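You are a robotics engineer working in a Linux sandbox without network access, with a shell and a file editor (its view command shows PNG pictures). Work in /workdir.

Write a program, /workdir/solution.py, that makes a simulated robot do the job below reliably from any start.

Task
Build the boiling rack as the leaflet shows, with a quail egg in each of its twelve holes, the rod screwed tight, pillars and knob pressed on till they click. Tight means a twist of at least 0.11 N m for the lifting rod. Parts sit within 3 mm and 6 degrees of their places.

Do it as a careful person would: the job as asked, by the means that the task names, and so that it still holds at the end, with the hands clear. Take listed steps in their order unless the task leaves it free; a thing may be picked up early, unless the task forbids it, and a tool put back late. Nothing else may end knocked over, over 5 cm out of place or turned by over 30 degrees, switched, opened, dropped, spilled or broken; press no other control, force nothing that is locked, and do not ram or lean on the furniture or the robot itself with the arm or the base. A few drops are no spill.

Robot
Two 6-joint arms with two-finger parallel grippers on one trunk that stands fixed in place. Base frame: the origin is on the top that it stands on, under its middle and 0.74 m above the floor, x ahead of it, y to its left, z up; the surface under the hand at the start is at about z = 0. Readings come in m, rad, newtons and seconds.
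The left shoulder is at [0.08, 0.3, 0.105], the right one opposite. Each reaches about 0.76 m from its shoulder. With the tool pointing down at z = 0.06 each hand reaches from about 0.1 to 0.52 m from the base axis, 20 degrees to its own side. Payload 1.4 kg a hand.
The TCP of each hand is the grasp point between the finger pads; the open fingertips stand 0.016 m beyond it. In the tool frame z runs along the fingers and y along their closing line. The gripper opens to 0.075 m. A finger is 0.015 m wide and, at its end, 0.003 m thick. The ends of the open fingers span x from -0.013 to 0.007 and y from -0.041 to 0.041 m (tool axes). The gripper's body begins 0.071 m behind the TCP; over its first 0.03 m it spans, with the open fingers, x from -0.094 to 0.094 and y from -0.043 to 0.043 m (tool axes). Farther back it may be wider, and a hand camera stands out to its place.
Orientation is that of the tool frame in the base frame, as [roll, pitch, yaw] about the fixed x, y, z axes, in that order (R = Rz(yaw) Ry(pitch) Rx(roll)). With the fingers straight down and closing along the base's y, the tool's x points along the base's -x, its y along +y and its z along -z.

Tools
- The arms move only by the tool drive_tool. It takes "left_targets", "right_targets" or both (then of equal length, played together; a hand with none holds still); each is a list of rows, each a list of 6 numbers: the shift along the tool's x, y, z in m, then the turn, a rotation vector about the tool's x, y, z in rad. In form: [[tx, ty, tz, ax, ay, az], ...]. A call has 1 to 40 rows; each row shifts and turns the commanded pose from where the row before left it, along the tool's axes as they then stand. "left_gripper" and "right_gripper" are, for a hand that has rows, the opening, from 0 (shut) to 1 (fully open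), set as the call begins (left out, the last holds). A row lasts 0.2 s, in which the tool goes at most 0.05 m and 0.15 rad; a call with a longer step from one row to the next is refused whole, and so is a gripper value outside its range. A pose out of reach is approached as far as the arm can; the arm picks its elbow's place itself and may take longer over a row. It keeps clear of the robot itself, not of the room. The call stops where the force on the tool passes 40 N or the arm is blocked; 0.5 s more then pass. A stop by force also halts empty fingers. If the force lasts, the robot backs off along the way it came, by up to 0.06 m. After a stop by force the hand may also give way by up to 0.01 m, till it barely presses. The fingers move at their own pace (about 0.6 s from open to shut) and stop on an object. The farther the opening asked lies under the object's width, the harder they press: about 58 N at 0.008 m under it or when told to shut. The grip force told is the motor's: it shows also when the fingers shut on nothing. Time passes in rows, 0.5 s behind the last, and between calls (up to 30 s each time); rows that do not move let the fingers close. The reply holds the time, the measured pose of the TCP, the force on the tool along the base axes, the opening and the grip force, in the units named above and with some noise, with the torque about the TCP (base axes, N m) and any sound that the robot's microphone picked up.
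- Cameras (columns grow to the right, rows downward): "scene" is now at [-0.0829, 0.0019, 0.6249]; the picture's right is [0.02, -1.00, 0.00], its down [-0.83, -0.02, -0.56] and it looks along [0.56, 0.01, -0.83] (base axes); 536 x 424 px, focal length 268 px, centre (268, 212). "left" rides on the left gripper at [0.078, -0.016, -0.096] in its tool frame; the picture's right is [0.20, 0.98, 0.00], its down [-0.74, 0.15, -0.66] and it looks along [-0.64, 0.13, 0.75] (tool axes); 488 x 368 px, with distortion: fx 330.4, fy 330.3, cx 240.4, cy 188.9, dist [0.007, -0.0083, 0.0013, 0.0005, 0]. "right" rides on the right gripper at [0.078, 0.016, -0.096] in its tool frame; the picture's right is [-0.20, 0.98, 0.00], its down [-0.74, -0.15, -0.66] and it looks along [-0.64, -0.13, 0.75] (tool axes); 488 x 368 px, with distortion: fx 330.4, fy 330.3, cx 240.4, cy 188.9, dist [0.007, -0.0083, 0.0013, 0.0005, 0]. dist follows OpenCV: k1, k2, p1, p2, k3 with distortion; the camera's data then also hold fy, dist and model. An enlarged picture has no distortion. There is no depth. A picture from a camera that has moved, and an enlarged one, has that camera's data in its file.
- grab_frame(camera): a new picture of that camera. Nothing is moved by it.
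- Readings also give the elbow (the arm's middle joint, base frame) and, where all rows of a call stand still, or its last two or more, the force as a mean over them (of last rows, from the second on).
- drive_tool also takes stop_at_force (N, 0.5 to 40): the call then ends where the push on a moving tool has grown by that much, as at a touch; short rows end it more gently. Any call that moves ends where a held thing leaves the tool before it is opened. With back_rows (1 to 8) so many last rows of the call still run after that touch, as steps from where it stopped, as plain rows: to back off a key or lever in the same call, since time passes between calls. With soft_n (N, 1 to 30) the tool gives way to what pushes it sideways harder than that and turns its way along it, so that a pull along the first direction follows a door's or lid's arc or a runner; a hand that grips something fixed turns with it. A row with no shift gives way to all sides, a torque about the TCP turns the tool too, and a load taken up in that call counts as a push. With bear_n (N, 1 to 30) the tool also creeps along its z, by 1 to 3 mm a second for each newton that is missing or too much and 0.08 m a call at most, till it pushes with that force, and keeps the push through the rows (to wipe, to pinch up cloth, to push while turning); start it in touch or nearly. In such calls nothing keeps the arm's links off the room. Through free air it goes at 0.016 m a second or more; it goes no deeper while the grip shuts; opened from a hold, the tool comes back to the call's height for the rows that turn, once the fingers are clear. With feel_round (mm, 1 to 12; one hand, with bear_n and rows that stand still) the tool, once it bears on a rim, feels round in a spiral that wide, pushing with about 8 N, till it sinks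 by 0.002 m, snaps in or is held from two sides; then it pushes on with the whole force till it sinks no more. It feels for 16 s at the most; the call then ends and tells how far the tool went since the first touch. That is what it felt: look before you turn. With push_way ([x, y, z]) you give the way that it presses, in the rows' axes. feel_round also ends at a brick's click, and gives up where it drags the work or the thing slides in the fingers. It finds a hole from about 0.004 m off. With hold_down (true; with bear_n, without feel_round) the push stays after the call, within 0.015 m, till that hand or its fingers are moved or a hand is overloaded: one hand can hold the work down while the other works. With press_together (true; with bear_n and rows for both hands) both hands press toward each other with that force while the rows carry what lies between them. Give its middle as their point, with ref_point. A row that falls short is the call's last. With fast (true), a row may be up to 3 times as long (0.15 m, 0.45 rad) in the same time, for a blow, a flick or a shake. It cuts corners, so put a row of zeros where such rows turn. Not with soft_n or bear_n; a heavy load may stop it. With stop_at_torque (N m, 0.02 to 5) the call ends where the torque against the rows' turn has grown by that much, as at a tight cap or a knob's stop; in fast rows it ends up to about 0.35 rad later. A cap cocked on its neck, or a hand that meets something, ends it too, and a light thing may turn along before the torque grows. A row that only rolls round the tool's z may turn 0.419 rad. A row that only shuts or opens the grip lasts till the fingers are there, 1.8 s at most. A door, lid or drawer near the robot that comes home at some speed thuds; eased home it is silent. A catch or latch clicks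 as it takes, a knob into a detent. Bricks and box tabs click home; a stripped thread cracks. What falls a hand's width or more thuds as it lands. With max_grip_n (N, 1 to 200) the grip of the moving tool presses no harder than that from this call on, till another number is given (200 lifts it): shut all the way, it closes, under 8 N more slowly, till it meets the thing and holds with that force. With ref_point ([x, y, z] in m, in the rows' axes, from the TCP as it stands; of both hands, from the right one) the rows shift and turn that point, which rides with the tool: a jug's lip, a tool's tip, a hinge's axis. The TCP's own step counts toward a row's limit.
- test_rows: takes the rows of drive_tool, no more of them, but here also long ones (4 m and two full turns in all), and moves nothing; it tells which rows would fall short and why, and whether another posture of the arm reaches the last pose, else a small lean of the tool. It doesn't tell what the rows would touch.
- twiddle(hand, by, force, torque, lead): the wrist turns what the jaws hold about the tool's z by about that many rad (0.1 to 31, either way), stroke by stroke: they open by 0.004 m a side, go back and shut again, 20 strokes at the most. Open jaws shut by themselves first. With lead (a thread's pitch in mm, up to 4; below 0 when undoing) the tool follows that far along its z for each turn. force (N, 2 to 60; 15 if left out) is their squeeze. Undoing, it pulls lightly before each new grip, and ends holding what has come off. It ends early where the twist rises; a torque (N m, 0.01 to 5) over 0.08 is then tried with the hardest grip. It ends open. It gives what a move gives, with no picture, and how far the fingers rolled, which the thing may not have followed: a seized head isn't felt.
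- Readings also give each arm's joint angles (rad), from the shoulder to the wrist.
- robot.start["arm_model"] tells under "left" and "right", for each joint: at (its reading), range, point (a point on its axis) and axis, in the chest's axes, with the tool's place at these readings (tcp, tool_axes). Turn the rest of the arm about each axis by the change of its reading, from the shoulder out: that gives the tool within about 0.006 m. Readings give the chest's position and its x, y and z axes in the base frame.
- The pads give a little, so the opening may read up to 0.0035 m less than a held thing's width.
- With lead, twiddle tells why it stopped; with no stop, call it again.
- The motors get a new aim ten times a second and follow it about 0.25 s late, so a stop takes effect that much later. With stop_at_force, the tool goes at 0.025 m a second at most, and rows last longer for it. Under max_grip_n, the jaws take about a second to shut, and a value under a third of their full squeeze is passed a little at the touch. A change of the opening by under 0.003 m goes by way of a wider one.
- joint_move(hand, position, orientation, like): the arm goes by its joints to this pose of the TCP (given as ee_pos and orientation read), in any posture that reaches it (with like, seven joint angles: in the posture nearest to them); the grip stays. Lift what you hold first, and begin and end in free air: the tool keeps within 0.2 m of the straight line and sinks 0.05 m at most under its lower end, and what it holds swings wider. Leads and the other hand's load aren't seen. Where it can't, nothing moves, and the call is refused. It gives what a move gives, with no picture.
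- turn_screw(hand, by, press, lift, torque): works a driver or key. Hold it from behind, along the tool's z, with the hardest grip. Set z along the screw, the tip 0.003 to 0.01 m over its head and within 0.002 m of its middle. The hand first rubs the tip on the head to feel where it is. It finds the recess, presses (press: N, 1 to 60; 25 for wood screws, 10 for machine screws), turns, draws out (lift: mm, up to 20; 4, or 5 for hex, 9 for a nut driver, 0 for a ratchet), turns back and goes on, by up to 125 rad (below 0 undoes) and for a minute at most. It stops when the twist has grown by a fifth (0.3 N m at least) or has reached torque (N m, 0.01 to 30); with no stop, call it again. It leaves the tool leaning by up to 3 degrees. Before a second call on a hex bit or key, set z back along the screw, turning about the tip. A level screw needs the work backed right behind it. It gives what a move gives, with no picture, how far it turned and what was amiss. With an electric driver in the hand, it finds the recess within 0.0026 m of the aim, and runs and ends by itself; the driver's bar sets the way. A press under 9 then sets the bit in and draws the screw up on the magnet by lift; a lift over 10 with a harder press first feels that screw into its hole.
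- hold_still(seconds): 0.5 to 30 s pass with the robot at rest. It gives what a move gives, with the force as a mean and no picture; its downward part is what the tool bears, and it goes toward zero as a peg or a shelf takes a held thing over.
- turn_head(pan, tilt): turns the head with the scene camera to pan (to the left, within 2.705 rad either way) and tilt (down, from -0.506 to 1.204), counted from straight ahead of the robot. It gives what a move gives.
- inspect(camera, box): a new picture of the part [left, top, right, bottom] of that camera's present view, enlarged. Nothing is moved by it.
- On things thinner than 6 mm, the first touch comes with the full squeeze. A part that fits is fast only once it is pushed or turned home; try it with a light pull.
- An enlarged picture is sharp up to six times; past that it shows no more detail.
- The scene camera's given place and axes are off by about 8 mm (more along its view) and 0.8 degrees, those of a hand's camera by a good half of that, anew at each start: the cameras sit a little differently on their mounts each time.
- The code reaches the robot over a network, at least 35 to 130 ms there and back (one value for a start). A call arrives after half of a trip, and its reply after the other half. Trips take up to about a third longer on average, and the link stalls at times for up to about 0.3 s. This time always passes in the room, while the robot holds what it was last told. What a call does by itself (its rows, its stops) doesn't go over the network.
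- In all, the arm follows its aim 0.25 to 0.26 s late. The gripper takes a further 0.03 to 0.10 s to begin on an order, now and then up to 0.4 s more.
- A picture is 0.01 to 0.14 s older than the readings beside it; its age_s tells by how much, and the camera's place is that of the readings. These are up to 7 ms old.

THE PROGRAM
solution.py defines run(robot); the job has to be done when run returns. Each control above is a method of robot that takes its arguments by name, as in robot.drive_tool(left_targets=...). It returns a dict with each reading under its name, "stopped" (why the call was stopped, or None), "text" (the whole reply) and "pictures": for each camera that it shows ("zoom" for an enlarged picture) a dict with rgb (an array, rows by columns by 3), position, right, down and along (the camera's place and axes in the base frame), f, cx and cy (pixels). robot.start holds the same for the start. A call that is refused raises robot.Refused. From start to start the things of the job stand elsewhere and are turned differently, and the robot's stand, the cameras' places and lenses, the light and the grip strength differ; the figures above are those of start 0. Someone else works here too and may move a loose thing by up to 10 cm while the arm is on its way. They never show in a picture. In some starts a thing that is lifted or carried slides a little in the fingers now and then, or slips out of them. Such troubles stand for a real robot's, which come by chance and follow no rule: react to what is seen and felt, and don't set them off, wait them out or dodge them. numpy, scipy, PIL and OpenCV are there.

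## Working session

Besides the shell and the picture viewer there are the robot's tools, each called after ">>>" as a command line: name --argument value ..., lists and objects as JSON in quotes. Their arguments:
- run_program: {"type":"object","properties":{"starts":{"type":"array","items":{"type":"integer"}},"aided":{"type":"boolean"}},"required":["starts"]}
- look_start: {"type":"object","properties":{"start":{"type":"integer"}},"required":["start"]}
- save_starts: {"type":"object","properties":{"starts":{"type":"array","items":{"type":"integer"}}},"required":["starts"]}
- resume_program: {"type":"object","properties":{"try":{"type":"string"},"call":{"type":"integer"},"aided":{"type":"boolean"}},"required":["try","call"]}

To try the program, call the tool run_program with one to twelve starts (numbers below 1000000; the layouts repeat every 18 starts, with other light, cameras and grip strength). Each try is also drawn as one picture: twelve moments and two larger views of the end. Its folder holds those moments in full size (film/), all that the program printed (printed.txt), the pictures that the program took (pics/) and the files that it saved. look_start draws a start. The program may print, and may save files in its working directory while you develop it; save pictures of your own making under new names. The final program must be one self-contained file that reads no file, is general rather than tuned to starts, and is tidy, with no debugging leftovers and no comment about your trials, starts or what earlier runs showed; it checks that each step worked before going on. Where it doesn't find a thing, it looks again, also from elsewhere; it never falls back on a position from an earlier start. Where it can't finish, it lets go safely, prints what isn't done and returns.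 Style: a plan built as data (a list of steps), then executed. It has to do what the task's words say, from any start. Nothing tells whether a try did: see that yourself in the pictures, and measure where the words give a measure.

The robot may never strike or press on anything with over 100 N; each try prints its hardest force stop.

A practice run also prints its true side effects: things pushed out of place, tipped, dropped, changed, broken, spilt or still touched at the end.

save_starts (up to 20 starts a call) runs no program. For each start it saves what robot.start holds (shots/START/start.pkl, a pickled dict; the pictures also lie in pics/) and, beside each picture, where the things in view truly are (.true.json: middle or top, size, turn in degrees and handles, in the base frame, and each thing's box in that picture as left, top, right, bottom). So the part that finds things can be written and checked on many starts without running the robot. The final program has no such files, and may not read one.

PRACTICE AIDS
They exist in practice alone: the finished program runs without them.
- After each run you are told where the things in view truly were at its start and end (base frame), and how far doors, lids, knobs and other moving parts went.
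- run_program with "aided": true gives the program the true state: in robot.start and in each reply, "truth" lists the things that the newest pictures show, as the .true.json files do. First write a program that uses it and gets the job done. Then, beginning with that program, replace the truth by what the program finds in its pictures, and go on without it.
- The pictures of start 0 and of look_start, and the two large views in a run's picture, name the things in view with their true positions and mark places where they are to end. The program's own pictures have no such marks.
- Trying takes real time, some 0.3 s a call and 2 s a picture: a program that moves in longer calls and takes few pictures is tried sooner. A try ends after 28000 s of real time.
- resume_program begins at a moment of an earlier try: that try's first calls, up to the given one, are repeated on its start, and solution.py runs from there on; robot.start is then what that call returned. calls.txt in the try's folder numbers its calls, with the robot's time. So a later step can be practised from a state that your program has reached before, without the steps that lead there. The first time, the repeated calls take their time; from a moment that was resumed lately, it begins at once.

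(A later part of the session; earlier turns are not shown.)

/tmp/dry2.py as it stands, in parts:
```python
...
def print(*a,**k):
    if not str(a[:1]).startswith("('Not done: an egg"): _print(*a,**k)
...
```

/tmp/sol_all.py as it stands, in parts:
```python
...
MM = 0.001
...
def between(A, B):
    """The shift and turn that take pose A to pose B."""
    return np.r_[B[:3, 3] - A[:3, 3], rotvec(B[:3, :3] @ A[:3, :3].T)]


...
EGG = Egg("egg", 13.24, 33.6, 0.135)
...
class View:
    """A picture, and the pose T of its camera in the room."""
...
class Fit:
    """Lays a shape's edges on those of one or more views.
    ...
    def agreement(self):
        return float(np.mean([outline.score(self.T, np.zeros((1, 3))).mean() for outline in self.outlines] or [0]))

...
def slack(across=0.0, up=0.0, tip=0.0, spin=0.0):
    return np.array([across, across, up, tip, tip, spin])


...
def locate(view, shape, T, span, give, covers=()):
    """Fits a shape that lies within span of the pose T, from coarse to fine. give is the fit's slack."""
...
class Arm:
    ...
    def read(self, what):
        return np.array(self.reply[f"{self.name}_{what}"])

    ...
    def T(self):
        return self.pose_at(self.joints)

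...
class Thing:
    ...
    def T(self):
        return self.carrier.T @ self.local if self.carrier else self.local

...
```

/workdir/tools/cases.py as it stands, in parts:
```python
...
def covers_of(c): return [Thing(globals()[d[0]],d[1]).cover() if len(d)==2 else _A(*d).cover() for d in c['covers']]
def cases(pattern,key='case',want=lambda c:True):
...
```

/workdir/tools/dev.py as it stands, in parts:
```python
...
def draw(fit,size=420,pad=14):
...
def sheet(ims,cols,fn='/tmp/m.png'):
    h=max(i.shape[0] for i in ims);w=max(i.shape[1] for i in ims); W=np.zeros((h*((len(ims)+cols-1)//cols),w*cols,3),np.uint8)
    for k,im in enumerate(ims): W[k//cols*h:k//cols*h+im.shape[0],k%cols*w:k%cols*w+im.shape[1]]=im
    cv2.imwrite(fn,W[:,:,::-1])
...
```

```bash
cd /workdir; n=$(grep -n "can't be lined" runs/025_start108/printed.txt | head -1 | cut -d: -f1); sed -n "$((n-32)),$((n+60))p" runs/025_start108/printed.txt | grep -v "candidate" | sed 's/  */ /g' | cut -c1-150
```

```text
 324: set in [-0.02 0. -0.39] turn [ 0.66 0.19 -0. ] lag 4.192 slop 3.884
 327: wider 0.747 0.941 [-0.12 -0.36 -0.37 0. 0. -0. ]
 327: see egg share 0.535 77 agree 0.406 off [ 0.07 -0.35 -0.05 -0. 0. -0. ] pinch [ 0.05 -0.7 10.96]
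 327: speckles 5.084 0.912
 328: TRUTH fresh quail egg [0.237, 0.082, 0.024] yaw 36.0 tilt 89 [0.006, 0.042] LEAN 3
 328: EGG LEFT 5.084 0.865 None
 329: see egg share 0.91 152 agree 0.605 off [-0.68 -0.72 -0.54 -0. 0. -0. ] pinch [-0.64 -1.39 11.04]
 329: speckles 1.943 0.92
 329: pick error [ 0.61 -1.43 -0.74] turned 0.0
 330: gripped 26.1 11.3
 332: see egg share 0.55 82 agree 0.5 off [ 0.43 4.96 5.37 0. -0. 0. ] pinch [ 4.87 -1.6 5.44]
 332: speckles 3.266 0.672
 333: line up [ 1.04 -5.29] air 8.945 turn [-3.56 0.29 0. ]
 335: line up [ 0.82 -2.96] air 6.172 turn [-1.07 0.29 0. ]
 337: line up [ 0.58 -2.73] air 6.48 turn [-1.19 0.18 0. ]
 339: line up [ 1.19 -3.34] air 5.682 turn [-1.58 0.03 0. ]
 341: line up [ 1.13 -3.35] air 5.734 turn [-1.98 -0.24 0. ]
 343: line up [ 1.3 -3.87] air 5.113 turn [-2.88 -0.68 0. ]
 345: line up [ 0.89 -4.47] air 3.733 turn [-1.33 0.21 0. ]
 347: line up [ 0.79 -4.48] air 3.861 turn [-2.03 -0.25 0. ]
 349: line up [ 0.93 -4.57] air 3.632 turn [-2.82 -0.37 0. ]
 351: line up [ 0.87 -4.5 ] air 3.656 turn [-1.73 0.07 0. ]
 353: line up [ 0.23 -4. ] air 5.025 turn [-2.16 -0.25 0. ]
 355: line up [ 0.31 -2.85] air 6.223 turn [-2.29 -0.5 0. ]
 357: line up [ 0.35 -2.75] air 6.334 turn [-2.6 -0.58 0. ]
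 359: line up [ 0.54 -2.82] air 6.21 turn [-3.07 -0.48 0. ]
 361: line up [ 0.53 -2.93] air 5.908 turn [-1.3 0.35 0. ]
 363: line up [ 0.76 -3.53] air 5.3 turn [-1.49 0.16 0. ]
 365: line up [ 0.93 -4.44] air 3.649 turn [-2.11 -0.28 0. ]
 367: line up [ 0.88 -4.46] air 3.833 turn [-1.24 -0.08 0. ]
 369: line up [ 0.8 -4.16] air 3.998 turn [-1.25 -0.14 0. ]
 371: line up [ 0.76 -4.04] air 4.083 turn [-1.23 -0.15 0. ]
Trouble in the step 'stand six eggs in the base': the egg can't be lined up
 380: REFOUND base [ 3.86 -0.88 0. 0. 0. 2.39]
 384: REFOUND upper tier [-0.04 0.01 0. 0. 0. 0.01]
 408: wider 0.827 0.988 [ 5. -7.39 -10.5 -0. -0. -0. ]
 408: see egg share 0.602 62 agree 0.386 off [ 4.78 -7.13 -10.43 -0. 0. -0. ] pinch [-3.57 0.34 16.27]
 408: speckles 2.829 0.756
 409: line up [-11.71 26.14] air 13.173 turn [ 1.34 2.13 -0. ]
 411: line up [-8.5 27.43] air -1.177 turn [ 5.54 2.39 -0. ]
 413: line up [-8.32 21.27] air -0.344 turn [ 4.71 1.5 -0. ]
 415: line up [-9.73 20.9 ] air 1.125 turn [ 4.36 1.73 -0. ]
 417: line up [-10.47 19.78] air 1.061 turn [ 4.12 1.97 -0. ]
 419: line up [-9.39 17.46] air 0.794 turn [ 3.57 1.79 -0. ]
 421: line up [-10.68 17.21] air 0.77 turn [ 3.51 2.13 -0. ]
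 423: line up [-10.04 15.31] air 0.228 turn [ 3.12 2.1 -0. ]
 425: line up [-9.84 14.15] air 0.493 turn [ 2.87 2.07 -0. ]
 427: line up [-9.4 13.41] air 1.103 turn [ 2.7 1.96 -0. ]
 429: line up [-9.36 13.35] air 1.194 turn [ 2.7 1.98 -0. ]
 431: line up [-8.21 11.75] air 1.961 turn [ 2.43 1.71 -0. ]
 433: line up [-7.92 11.31] air 2.047 turn [ 2.36 1.7 -0. ]
 435: line up [-7.97 11.32] air 2.089 turn [ 2.38 1.7 -0. ]
 437: line up [-7.98 11.31] air 2.132 turn [ 2.38 1.7 -0. ]
 439: line up [-5.89 8.83] air 3.214 turn [ 1.85 1.18 -0. ]
 441: line up [-5.41 8.1 ] air 3.372 turn [ 1.7 1.08 -0. ]
 443: line up [-5.26 7.92] air 3.421 turn [ 1.66 1.07 -0. ]
 445: line up [-4.18 6.37] air 2.77 turn [ 1.4 0.9 -0. ]
 447: line up [-3.97 6.22] air 2.238 turn [ 2.47 1.58 -0. ]
Trouble in the step 'stand six eggs in the base': the egg can't be lined up
 454: see egg share 0.699 102 agree 0.511 off [-3. 0.6 5.32 -0. -0. -0. ] pinch [-1.59 -0.15 12.27]
 454: speckles 5.574 0.871
 465: REFOUND base [0.66 0.94 0. 0. 0. 0.01]
 469: REFOUND upper tier [ 0. 0. 0. 0. 0. -0.]
 492: plan egg [0.17 0.29 0.02] 4.504 left [300. -8.] [0.25 0.06 0.01]
 492: plan egg [0.22 0.3 0.02] 3.831 left [285. -8.] [0.25 0.06 0.01]
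 492: plan egg [0.23 0.25 0.02] 2.525 left [ 0. -8.] [0.25 0.06 0.01]
 494: see egg share 0.987 147 agree 0.585 off [-3.27 0.68 -0.36 0. -0. -0. ] pinch [-3.12 2.47 63.43]
 496: see egg share 0.796 133 agree 0.582 off [-0.41 -0.14 -0.82 0. -0. -0. ] pinch [-1. 0.66 14.15]
 496: pick error [0. 0.66 2.65] turned 0.0
 498: see egg share 0.808 135 agree 0.586 off [ 0.41 -0.11 0.4 0. -0. -0. ] pinch [-0.9 0.51 10.24]
 498: speckles 0.0 0.989
 498: pick error [ 0.11 0.51 -1.27] turned 0.053
 499: gripped 25.7 10.9
 501: see egg share 0.824 117 agree 0.594 off [-0.21 -0.49 0.25 0. -0. -0. ] pinch [-1.49 -0.51 8.98]
 501: speckles 0.995 0.901
```

```bash
cd /workdir; python3 tools/pic.py 3 0.9 025 108:326 108:329 108:332 108:333 108:408 108:409; sed -n '/^ 29[0-9]:/,/^ 324/p' runs/025_start108/printed.txt | sed 's/  */ /g' | cut -c1-150 | tail -22
```

```text
(no output)
```

View /tmp/m.png

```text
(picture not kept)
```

```bash
cd /workdir; cat src/30_vision.py
```

```text
# ---------------------------------------------------------------- pictures

class View:
    """A picture, and the pose T of its camera in the room."""

    def __init__(self, camera, picture, T=None):
        self.camera, self.picture, self.rgb = camera, picture, picture["rgb"]
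        self.size = np.array(self.rgb.shape[1::-1])
        self.focal = np.array([picture["f"], picture.get("fy", picture["f"])])
        self.centre = np.array([picture["cx"], picture["cy"]]) - 0.5
        self.distortion = picture.get("dist", [0] * 5)
        self.told = pose(picture["position"], rotvec(np.c_[picture["right"], picture["down"], picture["along"]]))
        self.T = self.told if T is None else T

    @property
    def eye(self):
        return self.T[:3, 3]

    def project(self, points):
        local = (np.asarray(points) - self.eye) @ self.T[:3, :3]
        x, y = np.moveaxis(np.clip(local[..., :2] / np.maximum(local[..., 2:], 1e-3), -1.5, 1.5), -1, 0)
        k1, k2, p1, p2, k3 = self.distortion
        r2 = x * x + y * y
        gain = 1 + r2 * (k1 + r2 * (k2 + r2 * k3))
        bent = [x * gain + 2 * p1 * x * y + p2 * (r2 + 2 * x * x), y * gain + p1 * (r2 + 2 * y * y) + 2 * p2 * x * y]
        return np.stack(bent, -1) * self.focal + self.centre

    def on_level(self, pixels, z):
        """Where the rays of these pixels meet the level plane at height z."""
        flat = (np.asarray(pixels) - self.centre) / self.focal
        rays = np.concatenate([flat, np.ones_like(flat[..., :1])], -1) @ self.T[:3, :3].T
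        return self.eye + rays * (z - self.eye[2]) / np.minimum(rays[..., 2:], -1e-3)

    def ground(self):
        """For each pixel, its place on the table."""
        return self.on_level(np.moveaxis(np.indices(self.size[::-1])[::-1], 0, -1), 0.0)

    def shows(self, pixels, border=3):
        return np.all((pixels > border) & (pixels < self.size - 1 - border), -1)

    def scale(self, point):
        """Pixels a metre at this point."""
        return self.focal[0] / max((point - self.eye) @ self.T[:3, 2], 1e-3)

    def reduced(self, factor):
        """This view with fewer pixels."""
        factor = min(factor, 1)
        scaled = {key: self.picture[key] * factor for key in ("f", "fy", "cx", "cy") if key in self.picture}
        rgb = cv2.resize(self.rgb, None, fx=factor, fy=factor, interpolation=cv2.INTER_AREA)
        return View(self.camera, {**self.picture, **scaled, "rgb": rgb}, self.T)

    @cached_property
    def smooth(self):
        return cv2.GaussianBlur(self.rgb.astype(np.float32), (0, 0), 0.7)

    @cached_property
    def blueness(self):
        return (self.smooth[..., 2] + 2) / (self.smooth[..., 0] + 4)

    @cached_property
    def wood_blueness(self):
        wood = (self.blueness < 0.72) & (self.smooth[..., 0] > 50) & (self.smooth[..., 0] < 245)
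        return float(np.median(self.blueness[wood])) if wood.sum() > 500 else 0.48

    @cached_property
    def wood(self):
        red, green = self.smooth[..., 0], self.smooth[..., 1]
        plain = (self.blueness < self.wood_blueness + 0.14) & (green > 0.5 * red) & (red > 35)
        return (plain | (red > 245) & (green > 170) & (self.blueness < 0.85)).astype(np.float32)

    @cached_property
    def greyness(self):
        """Near zero on wood in any light, high on metal."""
        return self.smooth[..., 2] - self.wood_blueness * self.smooth[..., 0]

    @cached_property
    def edge_maps(self):
        """For eight directions: how clearly each pixel lies on a sharp edge across that direction."""
        fine = np.log(self.smooth + 25)
        fine -= cv2.GaussianBlur(fine, (0, 0), 2.5)
        gx, gy = cv2.Sobel(fine, -1, 1, 0) / 8, cv2.Sobel(fine, -1, 0, 1) / 8
        across = np.array([norm(gx * np.float32(np.cos(a)) + gy * np.float32(np.sin(a)), axis=-1)
                           for a in around(16)[:8]])
        lengthwise = np.roll(across, 4, 0)
        return (across - lengthwise) / (across + lengthwise + 0.02)


def grab(robot, camera, T=None):
    return View(camera, robot.grab_frame(camera=camera)["pictures"][camera], T)


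def zoom(robot, view, corner, size):
    """A new, enlarged picture of a part of the view."""
    box = np.round(np.r_[corner, corner + size]).astype(int).tolist()
    return View(view.camera, robot.inspect(camera=view.camera, box=box)["pictures"]["zoom"], view.T)


def enlarge(robot, view, point, radius):
    """A new, enlarged picture of what lies within radius of point."""
    size = view.size * np.clip(2 * radius * view.scale(point) / view.size[1], 1 / 6, 0.95)
    return zoom(robot, view, np.clip(view.project(point) - size / 2, 0, view.size - size), size)


def sample(image, pixels):
    pixels = np.asarray(pixels, np.float32)
    grid = pixels.reshape(-1, pixels.shape[-2], 2)
    found = cv2.remap(image, grid[..., 0], grid[..., 1], cv2.INTER_CUBIC, borderMode=cv2.BORDER_REPLICATE)
    return found.reshape(pixels.shape[:-1] + image.shape[2:])


class Outline:
    """The edges of a shape that a view shows, given things that may hide them."""

    def __init__(self, view, shape, T, covers=(), spacing=3):
        self.view, self.shape = view, shape
        points, ways = shape.edges(apply(inv(T), view.eye), max(spacing / view.scale(T[:3, 3]), 0.5 * MM))
        seen = view.shows(view.project(apply(T, points)))
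        lines = sight_lines(apply(T, points), view.eye, 2 * MM, 110) if covers else None
        for cover in covers:
            seen[seen] &= ~cover(lines[seen]).any(1)
        self.points, self.ways = points[seen], ways[seen]

    def pixels(self, T):
        return self.view.project(apply(T, self.points))

    def normals(self, T):
        way = unit(self.view.project(apply(T, self.points + 1e-4 * self.ways)) - self.pixels(T))
        return np.c_[-way[:, 1], way[:, 0]]

    def directions(self, T):
        return np.round(heading(self.normals(T).T) / np.pi * 8).astype(int) % 8

    def score(self, T, shifts):
        """How well the picture's edges agree with each point of the outline, for each of these shifts of the shape."""
        middle = apply(T, self.points.mean(0))
        offsets = self.view.project(middle + shifts) - self.view.project(middle)
        at = np.clip(np.round(self.pixels(T) + offsets[:, None]).astype(int), 0, self.view.size - 1)
        return self.view.edge_maps[self.directions(T), at[..., 1], at[..., 0]]

    def search(self, T, reach):
        """The picture's edge next to each point: its pixel, the normal and a weight."""
        pixels, normals = self.pixels(T), self.normals(T)
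        steps = np.arange(-reach - 1, reach + 1.01, 0.5)
        line = pixels[:, None] + steps[:, None] * normals[:, None]
        if isinstance(self.shape, Plate):
            profile = sample(self.view.greyness, line)
            slope = (profile[:, 2:] - profile[:, :-2]) / 8
        else:
            aside = (normals[:, ::-1] * [1, -1])[:, None]
            profile = sum(sample(self.view.smooth, line + k * aside) for k in (-1, 0, 1)) / 3
            slope = norm(profile[:, 2:] - profile[:, :-2], axis=-1) / np.clip(np.median(profile) / 14, 3, 8)
        steps = steps[2:-2]
        before, here, after = slope[:, :-2], slope[:, 1:-1], slope[:, 2:]
        peaks = np.where((here >= before) & (here >= after) & (here > 0.25), here, 0)
        best = np.arange(len(pixels)), np.argmax(np.sqrt(peaks) * (1 - 0.6 * (steps / reach) ** 2), 1)
        bend = np.minimum(before[best] - 2 * here[best] + after[best], -1e-6)
        offset = steps[best[1]] + 0.25 * np.clip((before[best] - after[best]) / bend, -1, 1)
        return pixels + normals * offset[:, None], normals, np.minimum(peaks[best], 1)


class Fit:
    """Lays a shape's edges on those of one or more views.

    slack gives how far the pose may lie from the expected one: three shifts and three turns, in the
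    room's axes. T is the fitted pose, share the part of the edges that was found, count their number.
    """

    def __init__(self, views, shape, T, slack, covers=(), reach=2 * MM, expected=None):
        self.T, self.share, self.count = T, 0.0, 0
        self.outlines = [o for o in (Outline(v, shape, T, covers) for v in views) if len(o.points) > 8]
        if not self.outlines:
            return
        expected = T if expected is None else expected
        prior = np.r_[1 / np.maximum(slack, 1e-6) ** 2, 30]
        swell = 0.0
        for part in (1, 0.7, 0.45, 0.25, 0, 0):
            reaches = [max(2, round(part * reach * o.view.scale(self.T[:3, 3]))) for o in self.outlines]
            found = [o.search(self.T, r) for o, r in zip(self.outlines, reaches)]
            targets, normals, strength = (np.concatenate(each) for each in zip(*found))
            width = np.repeat(reaches, [len(o.points) for o in self.outlines]) / 4
            for _ in range(4):
                error = np.sum((targets - self.pixels(self.T)) * normals, 1) - swell
                slopes = np.c_[self.slopes(normals), np.full(len(error), float(isinstance(shape, Plate)))]
                weight = strength / (1 + (error / width) ** 2) ** 2
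                self.information = slopes.T @ (slopes * weight[:, None]) + np.diag(prior)
                pull = slopes.T @ (weight * error) - prior * np.r_[between(expected, self.T), swell]
                step = np.linalg.solve(self.information, pull)
                self.T, swell = moved(self.T, step[:3], step[3:6]), swell + step[6]
        self.matched = (strength > 0) & (abs(error) < 0.8)
        self.count, self.share = int(self.matched.sum()), float(self.matched.mean())

    def pixels(self, T):
        return np.vstack([outline.pixels(T) for outline in self.outlines])

    def agreement(self):
        return float(np.mean([outline.score(self.T, np.zeros((1, 3))).mean() for outline in self.outlines] or [0]))

    @cached_property
    def merit(self):
        return self.share + self.agreement()

    def merit_across(self):
        """The merit of the edges that run across the shape's axis. A bar or a border has none to match them."""
        outline = self.outlines[0]
        merits = self.matched + outline.score(self.T, np.zeros((1, 3)))[0]
        return np.average(merits, weights=(abs(outline.ways[:, 2]) < 0.5) + 1e-6)

    def slopes(self, normals):
        here = self.pixels(self.T)
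        return np.transpose([np.sum((self.pixels(moved(self.T, d[:3], d[3:])) - here) * normals, 1) / 1e-5
                             for d in np.eye(6) * 1e-5])


def slack(across=0.0, up=0.0, tip=0.0, spin=0.0):
    return np.array([across, across, up, tip, tip, spin])


def ticks(span, step):
    return np.arange(-round(span / step), round(span / step) + 1) * step


def grid(span, step, first=(1, 0, 0), second=(0, 1, 0)):
    return ticks(span, step)[None, :, None] * np.array(first) + ticks(span, step)[:, None, None] * np.array(second)


def locate(view, shape, T, span, give, covers=()):
    """Fits a shape that lies within span of the pose T, from coarse to fine. give is the fit's slack."""
    coarse = view.reduced(2200 / view.scale(T[:3, 3]))
    outline, guess = Outline(coarse, shape, T, covers, 2), T
    if len(outline.points) > 8:
        shifts = grid(span, 0.5 * MM, *(view.T[:3, :2].T if give[2] else np.eye(3)[:2])).reshape(-1, 3)
        middle = apply(T, UP * shape.height / 2)
        starts = [(turned_about(middle, spin) @ T, depth * unit(middle - view.eye))
                  for spin in ticks(give[5], 0.043) for depth in ticks(give[2], 3.5 * MM)]
        start, shift = divmod(np.argmax([outline.score(moved(*each), shifts).mean(1) for each in starts]), len(shifts))
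        T, depth = starts[start]
        guess = moved(T, depth + shifts[shift])
    fits = []
    for fit in (Fit([coarse], shape, guess, give, covers, 1.3 * MM), Fit([view], shape, T, give, covers, 1 * MM)):
        for _ in range(2):
            fit = Fit([view], shape, fit.T, give, covers, 0.5 * MM, expected=moved(T, fit.T[:3, 3] - T[:3, 3]))
            fits.append(fit)
    return max(fits, key=lambda fit: fit.share)


def plate_guesses(view, T, span, scales=(1.0,), count=1):
    """Poses within span of T, in its plane, at which the view shows a disc with six egg holes."""
    cell, half = 2 * MM, 50
    plan = sample(np.sqrt(np.maximum(view.greyness, 0) + 10), view.project(apply(T, grid(span + half * cell, cell))))

    def band(image):
        return cv2.GaussianBlur(image, (0, 0), 1) - cv2.GaussianBlur(image, (0, 0), 4)

    plan, found = band(plan), []
    for scale in scales:
        for angle in np.arange(-30, 30, 5) * DEG:
            cells = apply(pose(turn=-UP * angle), grid(half * cell, cell)) / scale
            metal = (norm(cells, axis=-1) < Plate.radius) & (norm(cells[:, :, None] - EGG_HOLES, axis=-1).min(-1) > 10.5 * MM)
            match = cv2.matchTemplate(plan, band(metal.astype(np.float32)), cv2.TM_CCORR_NORMED)
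            for _ in range(count):
                _, value, _, at = cv2.minMaxLoc(match)
                cv2.circle(match, at, half, 0, -1)
                guess = T @ pose([*(np.array(at) - len(match) // 2) * cell, 0], UP * angle)
                guess[:3, 3] = view.eye + (guess[:3, 3] - view.eye) / scale
                found.append((value, guess))
    return distinct(found, 0.1)[:count]


def locate_plate(view, shape, T, span, covers):
    """Fits a plate that lies within span of the pose T."""
    if span > 10 * MM:
        T = plate_guesses(view, T, span, (0.9, 0.95, 1, 1.05, 1.1))[0]
        T = Fit([view], shape, T, slack(0.03, 0.03, 0.12, 0.12), covers, 6 * MM).T
    fits, give = [], slack(0.01, 0.01, 0.04, 0.05)
    for shift in sorted(grid(8 * MM, 4 * MM, *view.T[:3, :2].T).reshape(-1, 3), key=norm)[:21]:
        guess = Fit([view], shape, moved(T, shift), give, covers, 5 * MM).T
        fits.append(Fit([view], shape, guess, give, covers, 1.5 * MM))
        if fits[-1].share > 0.7:
            break
    return max(fits, key=lambda fit: fit.share)


def distinct(scored, gap):
    """Of (score, pose) pairs, the poses from the best down that keep this gap from every better one."""
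    kept = []
    for _, T in sorted(scored, key=lambda pair: -pair[0]):
        if all(norm(T[:3, 3] - other[:3, 3]) > gap for other in kept):
            kept.append(T)
    return kept


class Speckles:
    """The pattern on an egg's shell, which shows how the egg has turned since."""

    def __init__(self, view, T):
        self.pivot = UP * 0.54 * EGG.height
        flat = grid(0.8, 0.05).reshape(-1, 3)
        flat = flat[norm(flat, axis=1) < 0.8]
        sight = along([0, 0, 0], unit(apply(inv(T), view.eye) - self.pivot))
        self.points = EGG.surface(apply(sight, flat + np.outer(np.sqrt(1 - norm(flat, axis=1) ** 2), UP)))
        self.shades = unit(sample(self.pattern(view, T), view.project(apply(T, self.points))))

    @staticmethod
    def pattern(view, T):
        millimetre = view.scale(T[:3, 3]) * MM
        mask = np.zeros(view.rgb.shape[:2], np.float32)
        cv2.fillConvexPoly(mask, cv2.convexHull(Outline(view, EGG, T).pixels(T).astype(np.int32)), 1)
        mask = cv2.erode(mask, np.ones((5, 5)))
        fine, coarse = (cv2.GaussianBlur(np.log(view.smooth[..., 1] + 10) * mask, (0, 0), width * millimetre)
                        / (cv2.GaussianBlur(mask, (0, 0), width * millimetre) + 1e-6) for width in (0.35, 1.2))
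        return np.tanh((fine - coarse) / 0.04) * mask

    def match(self, view, T):
        """The pose T, turned till the pattern agrees best with the view, and how well it agrees."""
        pattern, pivot = self.pattern(view, T), apply(T, self.pivot)
        for span, step in [(20, 4), (3, 1), (0.6, 0.3)]:
            turns = Rotation.from_rotvec(np.stack(np.meshgrid(*[ticks(span, step) * DEG] * 3), -1).reshape(-1, 3))
            spokes = (apply(T, self.points) - pivot) @ turns.inv().as_matrix()
            agreement = unit(sample(pattern, view.project(pivot + spokes))) @ self.shades
            T = pose(pivot, turns[np.argmax(agreement)].as_rotvec()) @ pose(-pivot) @ T
        return T, agreement.max()
```

```bash
cd /workdir; cat tools/logwrap.py; cat tools/pic.py; cat tools/cases.py; cat tools/relocate.py; df -h /workdir /tmp | tail -2; free -g | head -2
```

```text
# ---- development only
import pickle as _pickle, time as _time, traceback as _tb
np.set_printoptions(suppress=True, precision=2, linewidth=200)
class _Logged:
    def __init__(self, robot):
        self._robot, self.start, self.Refused, self.log = robot, robot.start, robot.Refused, []
        self.truth = robot.start.get("truth")
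        self.log.append(("start", {}, robot.start))
    def __getattr__(self, name):
        def call(**k):
            r = getattr(self._robot, name)(**k)
            d = dict(r); d["pictures"] = {c: {a: b for a, b in p.items() if a != "rgb"} for c, p in r.get("pictures", {}).items()}
            self.log.append((name, k, d))
            self.truth = r.get("truth") or self.truth
            odd = [l for l in r["text"].split("\n") if not l.startswith(("t:", "left_", "right_", "chest", "head", "taken", "left joints allow", "right joints allow")) and "an f, cx" not in l]
            if odd: print(f"   [{len(self.log)-1} {name}]", " | ".join(odd)[:400])
            return r
        return call
_run = run
def run(robot):
    global _R
    _R = r = _Logged(robot); t = _time.time(); c = _time.process_time()
    try:
        _run(r)
    except Exception:
        print(_tb.format_exc())
    _pickle.dump(r.log, open("log.pkl", "wb"))
    print("real", round(_time.time() - t), "cpu", round(_time.process_time() - c), "calls", len(r.log) - 1)
    print(" " * 3000)
def dbg(*a):
    print(f"  {len(_R.log)-1}:", *[round(float(x), 3) if isinstance(x, (float, np.floating)) else x for x in a])
import io as _io, base64 as _b64, zlib as _zlib
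_SHAPES = {k: v for k, v in list(globals().items()) if isinstance(v, (Turned, Plate))}
_CLASSES = {k: v for k, v in list(globals().items()) if isinstance(v, type) and v.__module__ == Room.__module__}
class _P(_pickle.Pickler):
    def persistent_id(self, o):
        if isinstance(o, _Logged): return "robot"
        if isinstance(o, (Turned, Plate)): return next(k for k, v in _SHAPES.items() if v is o)
        if isinstance(o, type) and _CLASSES.get(o.__name__) is o: return o.__name__
def dbg_save(room, extra=None):
    for k in ("smooth", "blueness", "greyness", "edge_maps", "wood"): room.wide.__dict__.pop(k, None)
    for t in room.things: t.last_seen = None
    f = _io.BytesIO(); _P(f).dump((room, extra))
    open(f"state_{len(_R.log) - 1}.bin", "wb").write(_zlib.compress(f.getvalue()))
def dbg_load(robot):
    class U(_pickle.Unpickler):
        def persistent_load(s, k): return robot if k == "robot" else globals()[k]
    room, extra = U(_io.BytesIO(_zlib.decompress(_b64.b64decode(_STATE)))).load()
    now = robot.start
    robot.start = _pickle.loads(_zlib.decompress(_b64.b64decode(_START)))
    robot.log[0] = ("start", {}, robot.start)
    for arm in room.arms:
        arm.__dict__ = {**Arm(robot, arm.name).__dict__, **arm.__dict__}
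    room.__dict__ = {**Room(robot).__dict__, **room.__dict__}
    return room, extra
def dbg_truth(room, point, name=""):
    ts = [t for t in _R.truth or [] if name in t["name"]]
    if ts:
        t = min(ts, key=lambda t: norm(np.array(t["centre"]) - point))
        extra = ""
        if "fresh" in t["name"]:
            a = abs(t["tilt"] - 90) * DEG; b = np.arange(0, 40) * DEG; lean = np.hypot(a, b)
            extra = "LEAN %.0f" % (lean[np.argmin(abs(34 * np.cos(lean) + 27 * (np.sin(a) + np.sin(b)) - np.diff(t["foot_top_z"])[0] / MM))] / DEG)
        dbg("TRUTH", t["name"], t["centre"], "yaw", t["yaw"], "tilt", t.get("tilt"), t.get("foot_top_z"), extra)
def dbg_force(arm, tag):
    dbg(tag, "F", arm.read("ft_force"), "M", arm.read("torque"), "pos", arm.T[:3, 3] / MM, "lag", between(arm.T, arm.pose_at(arm.aim)) * [1e3, 1e3, 1e3, 57.3, 57.3, 57.3], "w", arm.width / MM)
def _name(shape): return next(k for k, v in _SHAPES.items() if v is shape)
_tc, _ac, _locate, _sight = Thing.cover, Arm.cover, locate, sight_plate
def _thing_cover(self, *a):
    f = _tc(self, *a); f.desc = (_name(self.shape), self.T); return f
def _arm_cover(self, *a):
    f = _ac(self, *a); f.desc = (self.side, self.T, self.width); return f
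Thing.cover, Arm.cover = _thing_cover, _arm_cover
def locate(view, shape, T, span, give, covers=(), **k):
    fit = _locate(view, shape, T, span, give, covers, **k)
    _R.log[-1][2]["case"] = dict(viewT=view.T, shape=_name(shape), T=T, span=span, give=give, covers=[c.desc for c in covers], fitT=fit.T)
    if fit.outlines: _R.log[-1][2]["fit"] = fit.pixels(fit.T).astype(np.float32), fit.matched
    return fit
def sight_plate(room, arm, plate, view, rough=False):
    _R.log[-1][2]["plate"] = dict(viewT=view.T, shape=_name(plate.shape), T=plate.T, rough=rough, covers=[c.desc for c in room.covers(plate.middle, but=[plate])])
    return _sight(room, arm, plate, view, rough)
# pic.py COLS SCALE RUN START:CALL ... : the pictures taken at these calls
import sys,glob,pickle,os,cv2,numpy as np
cols,scale,run=int(sys.argv[1]),float(sys.argv[2]),sys.argv[3]; cache={}; ims=[]
def files(s):
    if s not in cache:
        d=f'/workdir/runs/{run}_start{s}'; L=pickle.load(open(d+'/log.pkl','rb'))
        fs=[f for f in sorted(glob.glob(d+'/pics/*.png'),key=lambda f:int(os.path.basename(f).split('_')[0])) if not os.path.basename(f).startswith('000')]
        calls=[i for i,l in enumerate(L) if i and l[2]['pictures']]; cache[s]=dict(zip(calls,fs[len(fs)-len(calls):])),L
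    return cache[s]
for a in sys.argv[4:]:
    s,c=a.rstrip('r').split(':'); F,L=files(s); c=max(k for k in F if k<=int(c)); im=cv2.resize(cv2.imread(F[c]),None,fx=scale,fy=scale,interpolation=cv2.INTER_AREA if scale<1 else cv2.INTER_CUBIC)
    if 'fit' in L[c][2] and not a.endswith('r'):
        for p,ok in zip(*L[c][2]['fit']): cv2.circle(im,tuple(np.round(((p+.5)*scale-.5)*8).astype(int)),6,(0,255,0) if ok else (255,0,255),-1,cv2.LINE_AA,3)
    cv2.putText(im,f'{s}:{c}',(4,14),0,0.5,(0,255,255),1); ims.append(im)
h=max(i.shape[0] for i in ims);w=max(i.shape[1] for i in ims); W=np.zeros((h*((len(ims)+cols-1)//cols),w*cols,3),np.uint8)
for k,im in enumerate(ims): W[k//cols*h:k//cols*h+im.shape[0],k%cols*w:k%cols*w+im.shape[1]]=im
cv2.imwrite('/tmp/m.png',W)
exec(open('/workdir/tools/dev.py').read())
class _A(Arm):
    def __init__(s,side,T,w): s.side,s._T,s._w=side,T,w
    T=property(lambda s:s._T); width=property(lambda s:s._w)
def covers_of(c): return [Thing(globals()[d[0]],d[1]).cover() if len(d)==2 else _A(*d).cover() for d in c['covers']]
def cases(pattern,key='case',want=lambda c:True):
    for d in sorted(glob.glob(f'/workdir/runs/{pattern}*')):
        L=pickle.load(open(d+'/log.pkl','rb'))
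        fs=[f for f in sorted(glob.glob(d+'/pics/*.png'),key=lambda f:int(os.path.basename(f).split('_')[0])) if not os.path.basename(f).startswith('000')]
        calls=[i for i,l in enumerate(L) if i and l[2]['pictures']]
        for i,f in zip(calls,fs[len(fs)-len(calls):]):
            name,k,r=L[i]
            if key in r:
                c=dict(r[key],id=f"{d.split('start')[-1]}:{i}",cam=k['camera'],truth=r.get('truth'))
                if want(c):
                    p=dict(next(iter(r['pictures'].values())),rgb=cv2.imread(f)[:,:,::-1].copy())
                    c['view']=View(k['camera'],p,c['viewT']); c['shape']=globals()[c['shape']]
                    yield c
# relocate.py RUN SHAPES [every] : refit logged cases with the present code, list changes
exec(open('/workdir/tools/cases.py').read())
import time
every=int(sys.argv[3]) if len(sys.argv)>3 else 1; n=[0]
def want(c):
    if c['shape'] not in sys.argv[2].split(',') or c['cam']=='scene': return False
    n[0]+=1; return n[0]%every==0
out=[];t=time.time()
for c in cases(sys.argv[1],'case',want):
    f=locate(c['view'],c['shape'],c['T'],c['span'],c['give'],covers_of(c))
    old=Fit([c['view']],c['shape'],c['fitT'],slack(.01*MM,.01*MM),covers_of(c),0.5*MM)
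    d=norm(between(c['fitT'],f.T)[:3])/MM; out.append((f.share+f.agreement(),old.share+old.agreement(),d,c['id']))
    if d>1.0: print(c['id'],c['shape'].name,'span',c['span']/MM,'moved %.1f'%d,'merit %.2f -> %.2f'%(out[-1][1],out[-1][0]))
a=np.array([o[:3] for o in out]); print(len(a),'s each',(time.time()-t)/len(a),np.percentile(a[:,0],[0,1,3,10,25,50,75]).round(2)); print([(round(o[0],2),o[3]) for o in sorted(out)[:12]])
/dev/vda        252G   12G   70G  15% /
/dev/vda        252G   12G   70G  15% /
               total        used        free      shared  buff/cache   available
Mem:               3           0           3           0           0           3
```

```bash
cd /workdir; export OMP_NUM_THREADS=1; cat > /tmp/eg.py <<'E'
exec(open('/workdir/tools/cases.py').read())
out=[]
for c in cases(sys.argv[1],'case',lambda c:c['shape']=='EGG' and c['cam']!='scene'):
    old=Fit([c['view']],c['shape'],c['fitT'],slack(.01*MM,.01*MM),covers_of(c),0.5*MM)
    w=[d for d in c['covers'] if len(d)==3 and d[0]==(1 if c['cam']=='left' else -1)][0][2]
    out.append((c['id'],old.share,old.agreement(),c['span']/MM,w/MM,norm((c['fitT']-c['T'])[:3,3])/MM))
pickle.dump(out,open(f'/tmp/eg_{sys.argv[1]}.pkl','wb'))
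a=np.array([o[1:] for o in out]); print(len(a),np.percentile(a[:,0],[0,1,3,10,25,50,75]).round(2))
print([(o[0],round(o[1],2),round(o[2],2),int(o[3]),int(o[4]),round(o[5],1)) for o in sorted(out,key=lambda o:o[1])[:24]])
E
python3 /tmp/eg.py 025 & python3 /tmp/eg.py 023; wait
```

```text
1010 [0.4  0.56 0.64 0.71 0.78 0.85 0.9 ]
[('108:326', 0.4, 0.33, 4, 37, np.float64(0.4)), ('119:732', 0.44, 0.23, 4, 36, np.float64(3.3)), ('111:781', 0.44, 0.35, 4, 37, np.float64(3.5)), ('125:651', 0.45, 0.42, 4, 37, np.float64(0.7)), ('119:735', 0.47, 0.32, 4, 36, np.float64(1.2)), ('111:269', 0.53, 0.5, 4, 36, np.float64(1.6)), ('113:315', 0.53, 0.33, 14, 52, np.float64(5.8)), ('108:327', 0.53, 0.41, 14, 37, np.float64(0.4)), ('108:407', 0.54, 0.27, 4, 26, np.float64(0.3)), ('108:332', 0.55, 0.5, 4, 26, np.float64(7.3)), ('119:249', 0.56, 0.6, 4, 36, np.float64(0.3)), ('119:820', 0.57, 0.32, 4, 38, np.float64(3.9)), ('119:733', 0.57, 0.44, 14, 36, np.float64(5.5)), ('110:323', 0.57, 0.4, 4, 37, np.float64(3.0)), ('110:329', 0.6, 0.4, 4, 37, np.float64(0.7)), ('122:672', 0.6, 0.57, 4, 26, np.float64(0.2)), ('119:830', 0.61, 0.48, 4, 26, np.float64(1.9)), ('110:327', 0.61, 0.41, 4, 37, np.float64(2.3)), ('122:207', 0.61, 0.52, 4, 37, np.float64(1.7)), ('116:751', 0.61, 0.5, 14, 51, np.float64(5.3)), ('122:738', 0.61, 0.47, 4, 26, np.float64(0.5)), ('122:661', 0.61, 0.51, 4, 36, np.float64(1.1)), ('113:885', 0.61, 0.47, 4, 26, np.float64(1.6)), ('116:753', 0.62, 0.61, 4, 36, np.float64(3.4))]
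1024 [0.39 0.61 0.65 0.73 0.8  0.86 0.92]
[('83:779', 0.39, 0.11, 4, 37, np.float64(6.8)), ('83:773', 0.44, 0.19, 4, 37, np.float64(5.3)), ('83:776', 0.46, 0.34, 4, 37, np.float64(5.0)), ('83:794', 0.52, 0.41, 4, 37, np.float64(3.5)), ('83:771', 0.56, 0.45, 14, 52, np.float64(15.9)), ('83:782', 0.57, 0.4, 4, 37, np.float64(5.5)), ('89:782', 0.58, 0.41, 4, 36, np.float64(1.0)), ('83:788', 0.59, 0.41, 4, 37, np.float64(1.9)), ('83:836', 0.6, 0.36, 4, 25, np.float64(2.1)), ('83:799', 0.6, 0.45, 4, 36, np.float64(3.7)), ('83:352', 0.61, 0.57, 4, 37, np.float64(0.9)), ('83:780', 0.61, 0.38, 14, 37, np.float64(11.7)), ('88:866', 0.61, 0.57, 4, 36, np.float64(1.9)), ('89:780', 0.62, 0.44, 4, 36, np.float64(2.8)), ('83:784', 0.62, 0.44, 4, 37, np.float64(2.3)), ('89:749', 0.62, 0.57, 4, 37, np.float64(0.8)), ('83:777', 0.62, 0.47, 14, 37, np.float64(17.4)), ('74:317', 0.62, 0.52, 4, 36, np.float64(0.4)), ('83:792', 0.63, 0.46, 4, 37, np.float64(2.2)), ('83:790', 0.63, 0.42, 4, 37, np.float64(1.6)), ('89:219', 0.63, 0.53, 4, 25, np.float64(3.2)), ('89:706', 0.64, 0.48, 4, 25, np.float64(1.3)), ('83:797', 0.64, 0.45, 4, 36, np.float64(1.0)), ('74:235', 0.64, 0.51, 4, 36, np.float64(0.4))]
```

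```bash
cd /workdir; python3 tools/pic.py 4 0.7 025 119:732 111:781 125:651 119:735 111:269 113:315 108:407 119:820 110:323 110:329 116:751 116:753
```

```text
(no output)
```

View /tmp/m.png

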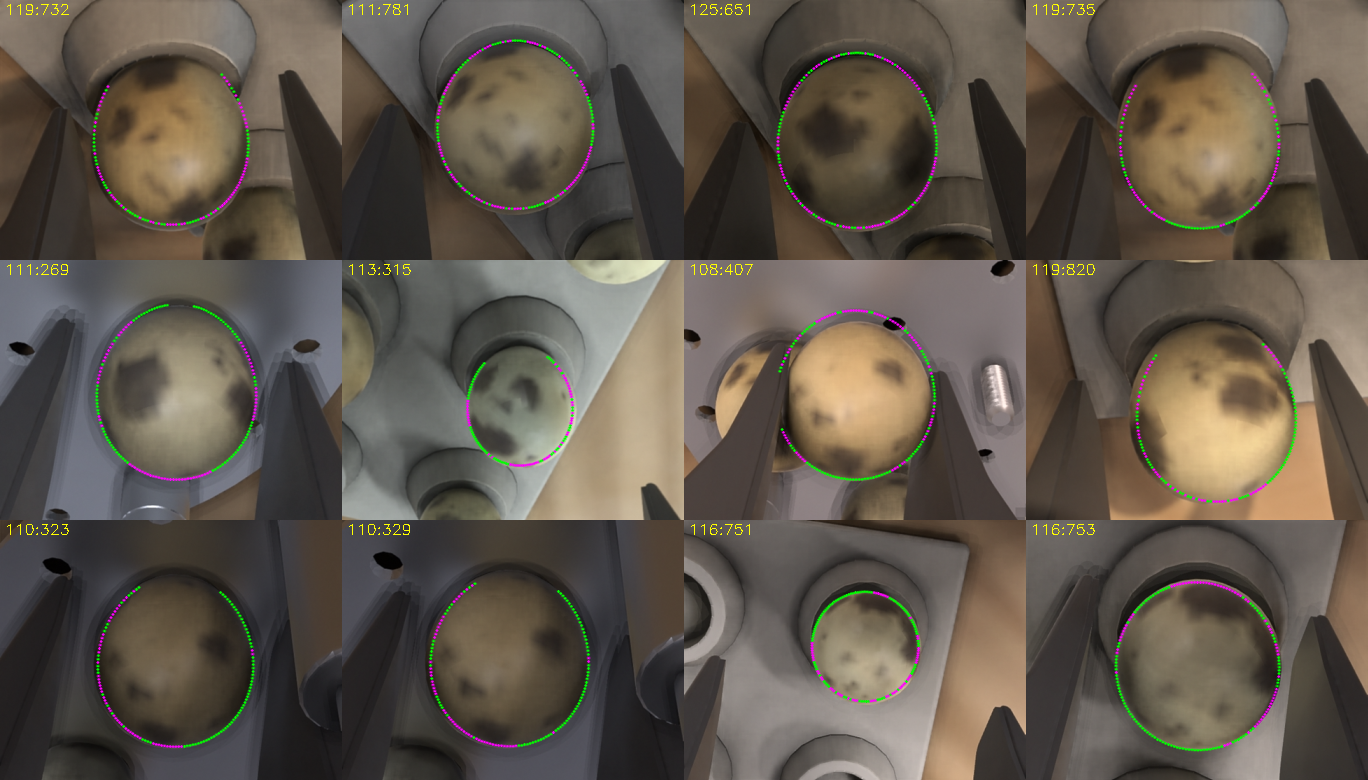

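```bash
cd /workdir; export OMP_NUM_THREADS=1; cat > /tmp/eg2.py <<'E'
exec(open('/workdir/tools/cases.py').read())
def tinted(view,keep):
    rgb=view.rgb.astype(np.float32)+10
    grey=rgb.mean(-1,keepdims=True)
    out=110*(rgb/grey)**2*(grey/np.median(grey))**keep
    return View(view.camera,{**view.picture,'rgb':out},view.T)
ids='108:326 108:327 108:332 108:407 108:408 119:732 111:781 125:651 119:735 111:269 113:315 119:820 110:323 110:329 116:751 116:753'.split()
ims=[]
for c in cases('025','case',lambda c:c['id'] in ids):
    s=c['id']
    for keep in (None,1,0.6,0.3):
        v=tinted(c['view'],keep) if keep else c['view']
        f=locate(v,EGG,c['T'],c['span'],c['give'],covers_of(c))
        s+=' | %.2f %.2f %s'%(f.share,f.agreement(),(between(c['T'],f.T)[:3]@c['view'].T[:3,:3]/MM).round(1))
        if keep==0.6:
            v.rgb=np.clip(v.rgb,0,255).astype(np.uint8); ims+=draw(f,300)
    print(s)
sheet(ims,4)
E
python3 /tmp/eg2.py
```

```text
108:326 | 0.41 0.33 [ 0.2  0.2 -0.2] | 0.75 0.55 [-0.7  0.5  0.4] | 0.75 0.52 [-0.8  0.6  0.3] | 0.73 0.44 [-0.9  0.6  0.6]
108:327 | 0.53 0.41 [0.  0.3 0.2] | 0.78 0.56 [-0.9  0.6  0.6] | 0.78 0.52 [-0.9  0.6  0.6] | 0.88 0.47 [-0.7  0.3  1.5]
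108:332 | 0.55 0.50 [ 1.2 -1.  -7.2] | 0.52 0.48 [ 1.2 -1.1 -6.7] | 0.80 0.56 [ 1.1 -0.5 -0.5] | 0.85 0.47 [ 1.  -0.6 -0.1]
108:407 | 0.55 0.27 [-0.  -0.2 -0.3] | 0.54 0.27 [-0.  -0.2 -0.3] | 0.81 0.49 [0.1 0.3 7.3] | 0.68 0.42 [0.1 0.4 7.1]
108:408 | 0.60 0.39 [ 0.3 -0.8 13.5] | 0.60 0.38 [ 0.2 -0.8 13.5] | 0.81 0.47 [0.1 0.4 7. ] | 0.85 0.42 [0.1 0.3 7.3]
110:323 | 0.61 0.40 [0.7 0.5 2.9] | 0.59 0.38 [0.7 0.5 3. ] | 0.81 0.48 [0.4 0.8 0.1] | 0.80 0.38 [0.4 0.8 0.1]
110:329 | 0.60 0.40 [-0.5  0.4  0.3] | 0.62 0.39 [-0.5  0.4  0.4] | 0.90 0.52 [-0.8  0.7 -3.2] | 0.85 0.43 [-0.8  0.7 -3.2]
111:269 | 0.55 0.49 [ 0.9 -0.6 -1.1] | 0.95 0.57 [ 0.9 -0.4 -0.2] | 0.97 0.53 [ 0.8 -0.4 -0.2] | 1.00 0.47 [ 0.9 -0.5 -0.1]
111:781 | 0.45 0.35 [ 0.2 -2.3  2.6] | 0.47 0.30 [-0.  -2.5  3.4] | 0.97 0.54 [ 0.1 -1.4 -0.6] | 0.96 0.47 [ 0.  -1.4 -0.6]
113:315 | 0.54 0.33 [1.5 1.3 5.5] | 0.78 0.51 [2.  2.9 0.8] | 0.77 0.46 [2.  2.9 0.7] | 0.78 0.42 [1.9 3.2 0.1]
116:751 | 0.62 0.50 [ 2.3 -2.3  4.2] | 0.95 0.64 [ 2.4 -1.  -1. ] | 0.97 0.61 [ 2.4 -1.  -1.2] | 0.99 0.55 [ 2.4 -1.  -1.3]
116:753 | 0.60 0.61 [-0.1  1.8 -2.9] | 0.68 0.64 [-0.1  1.8 -3.5] | 0.95 0.66 [-0.   1.6 -5.1] | 0.87 0.58 [ 0.   1.6 -5.3]
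119:732 | 0.44 0.23 [-0.2 -0.3  3.2] | 0.43 0.23 [-0.2 -0.3  3.2] | 0.86 0.49 [-0.6  0.7  0.5] | 0.85 0.42 [-0.6  0.7  0.4]
119:735 | 0.47 0.32 [ 0.1  0.2 -1.1] | 0.50 0.15 [-0.2 -0.7 -0.2] | 0.73 0.42 [-0.4 -0.1 -5.2] | 0.82 0.40 [-0.3 -0.1 -6.5]
119:820 | 0.59 0.32 [ 2.9  2.6 -0.3] | 0.61 0.33 [ 2.9  2.6 -0.3] | 0.54 0.28 [ 2.8  2.6 -0.6] | 0.53 0.24 [ 2.7  2.6 -1.2]
125:651 | 0.44 0.42 [0.2 0.6 0.2] | 0.77 0.58 [ 0.2  1.3 -0.6] | 0.78 0.53 [ 0.2  1.3 -0.7] | 0.83 0.47 [ 0.2  1.3 -0.8]
```

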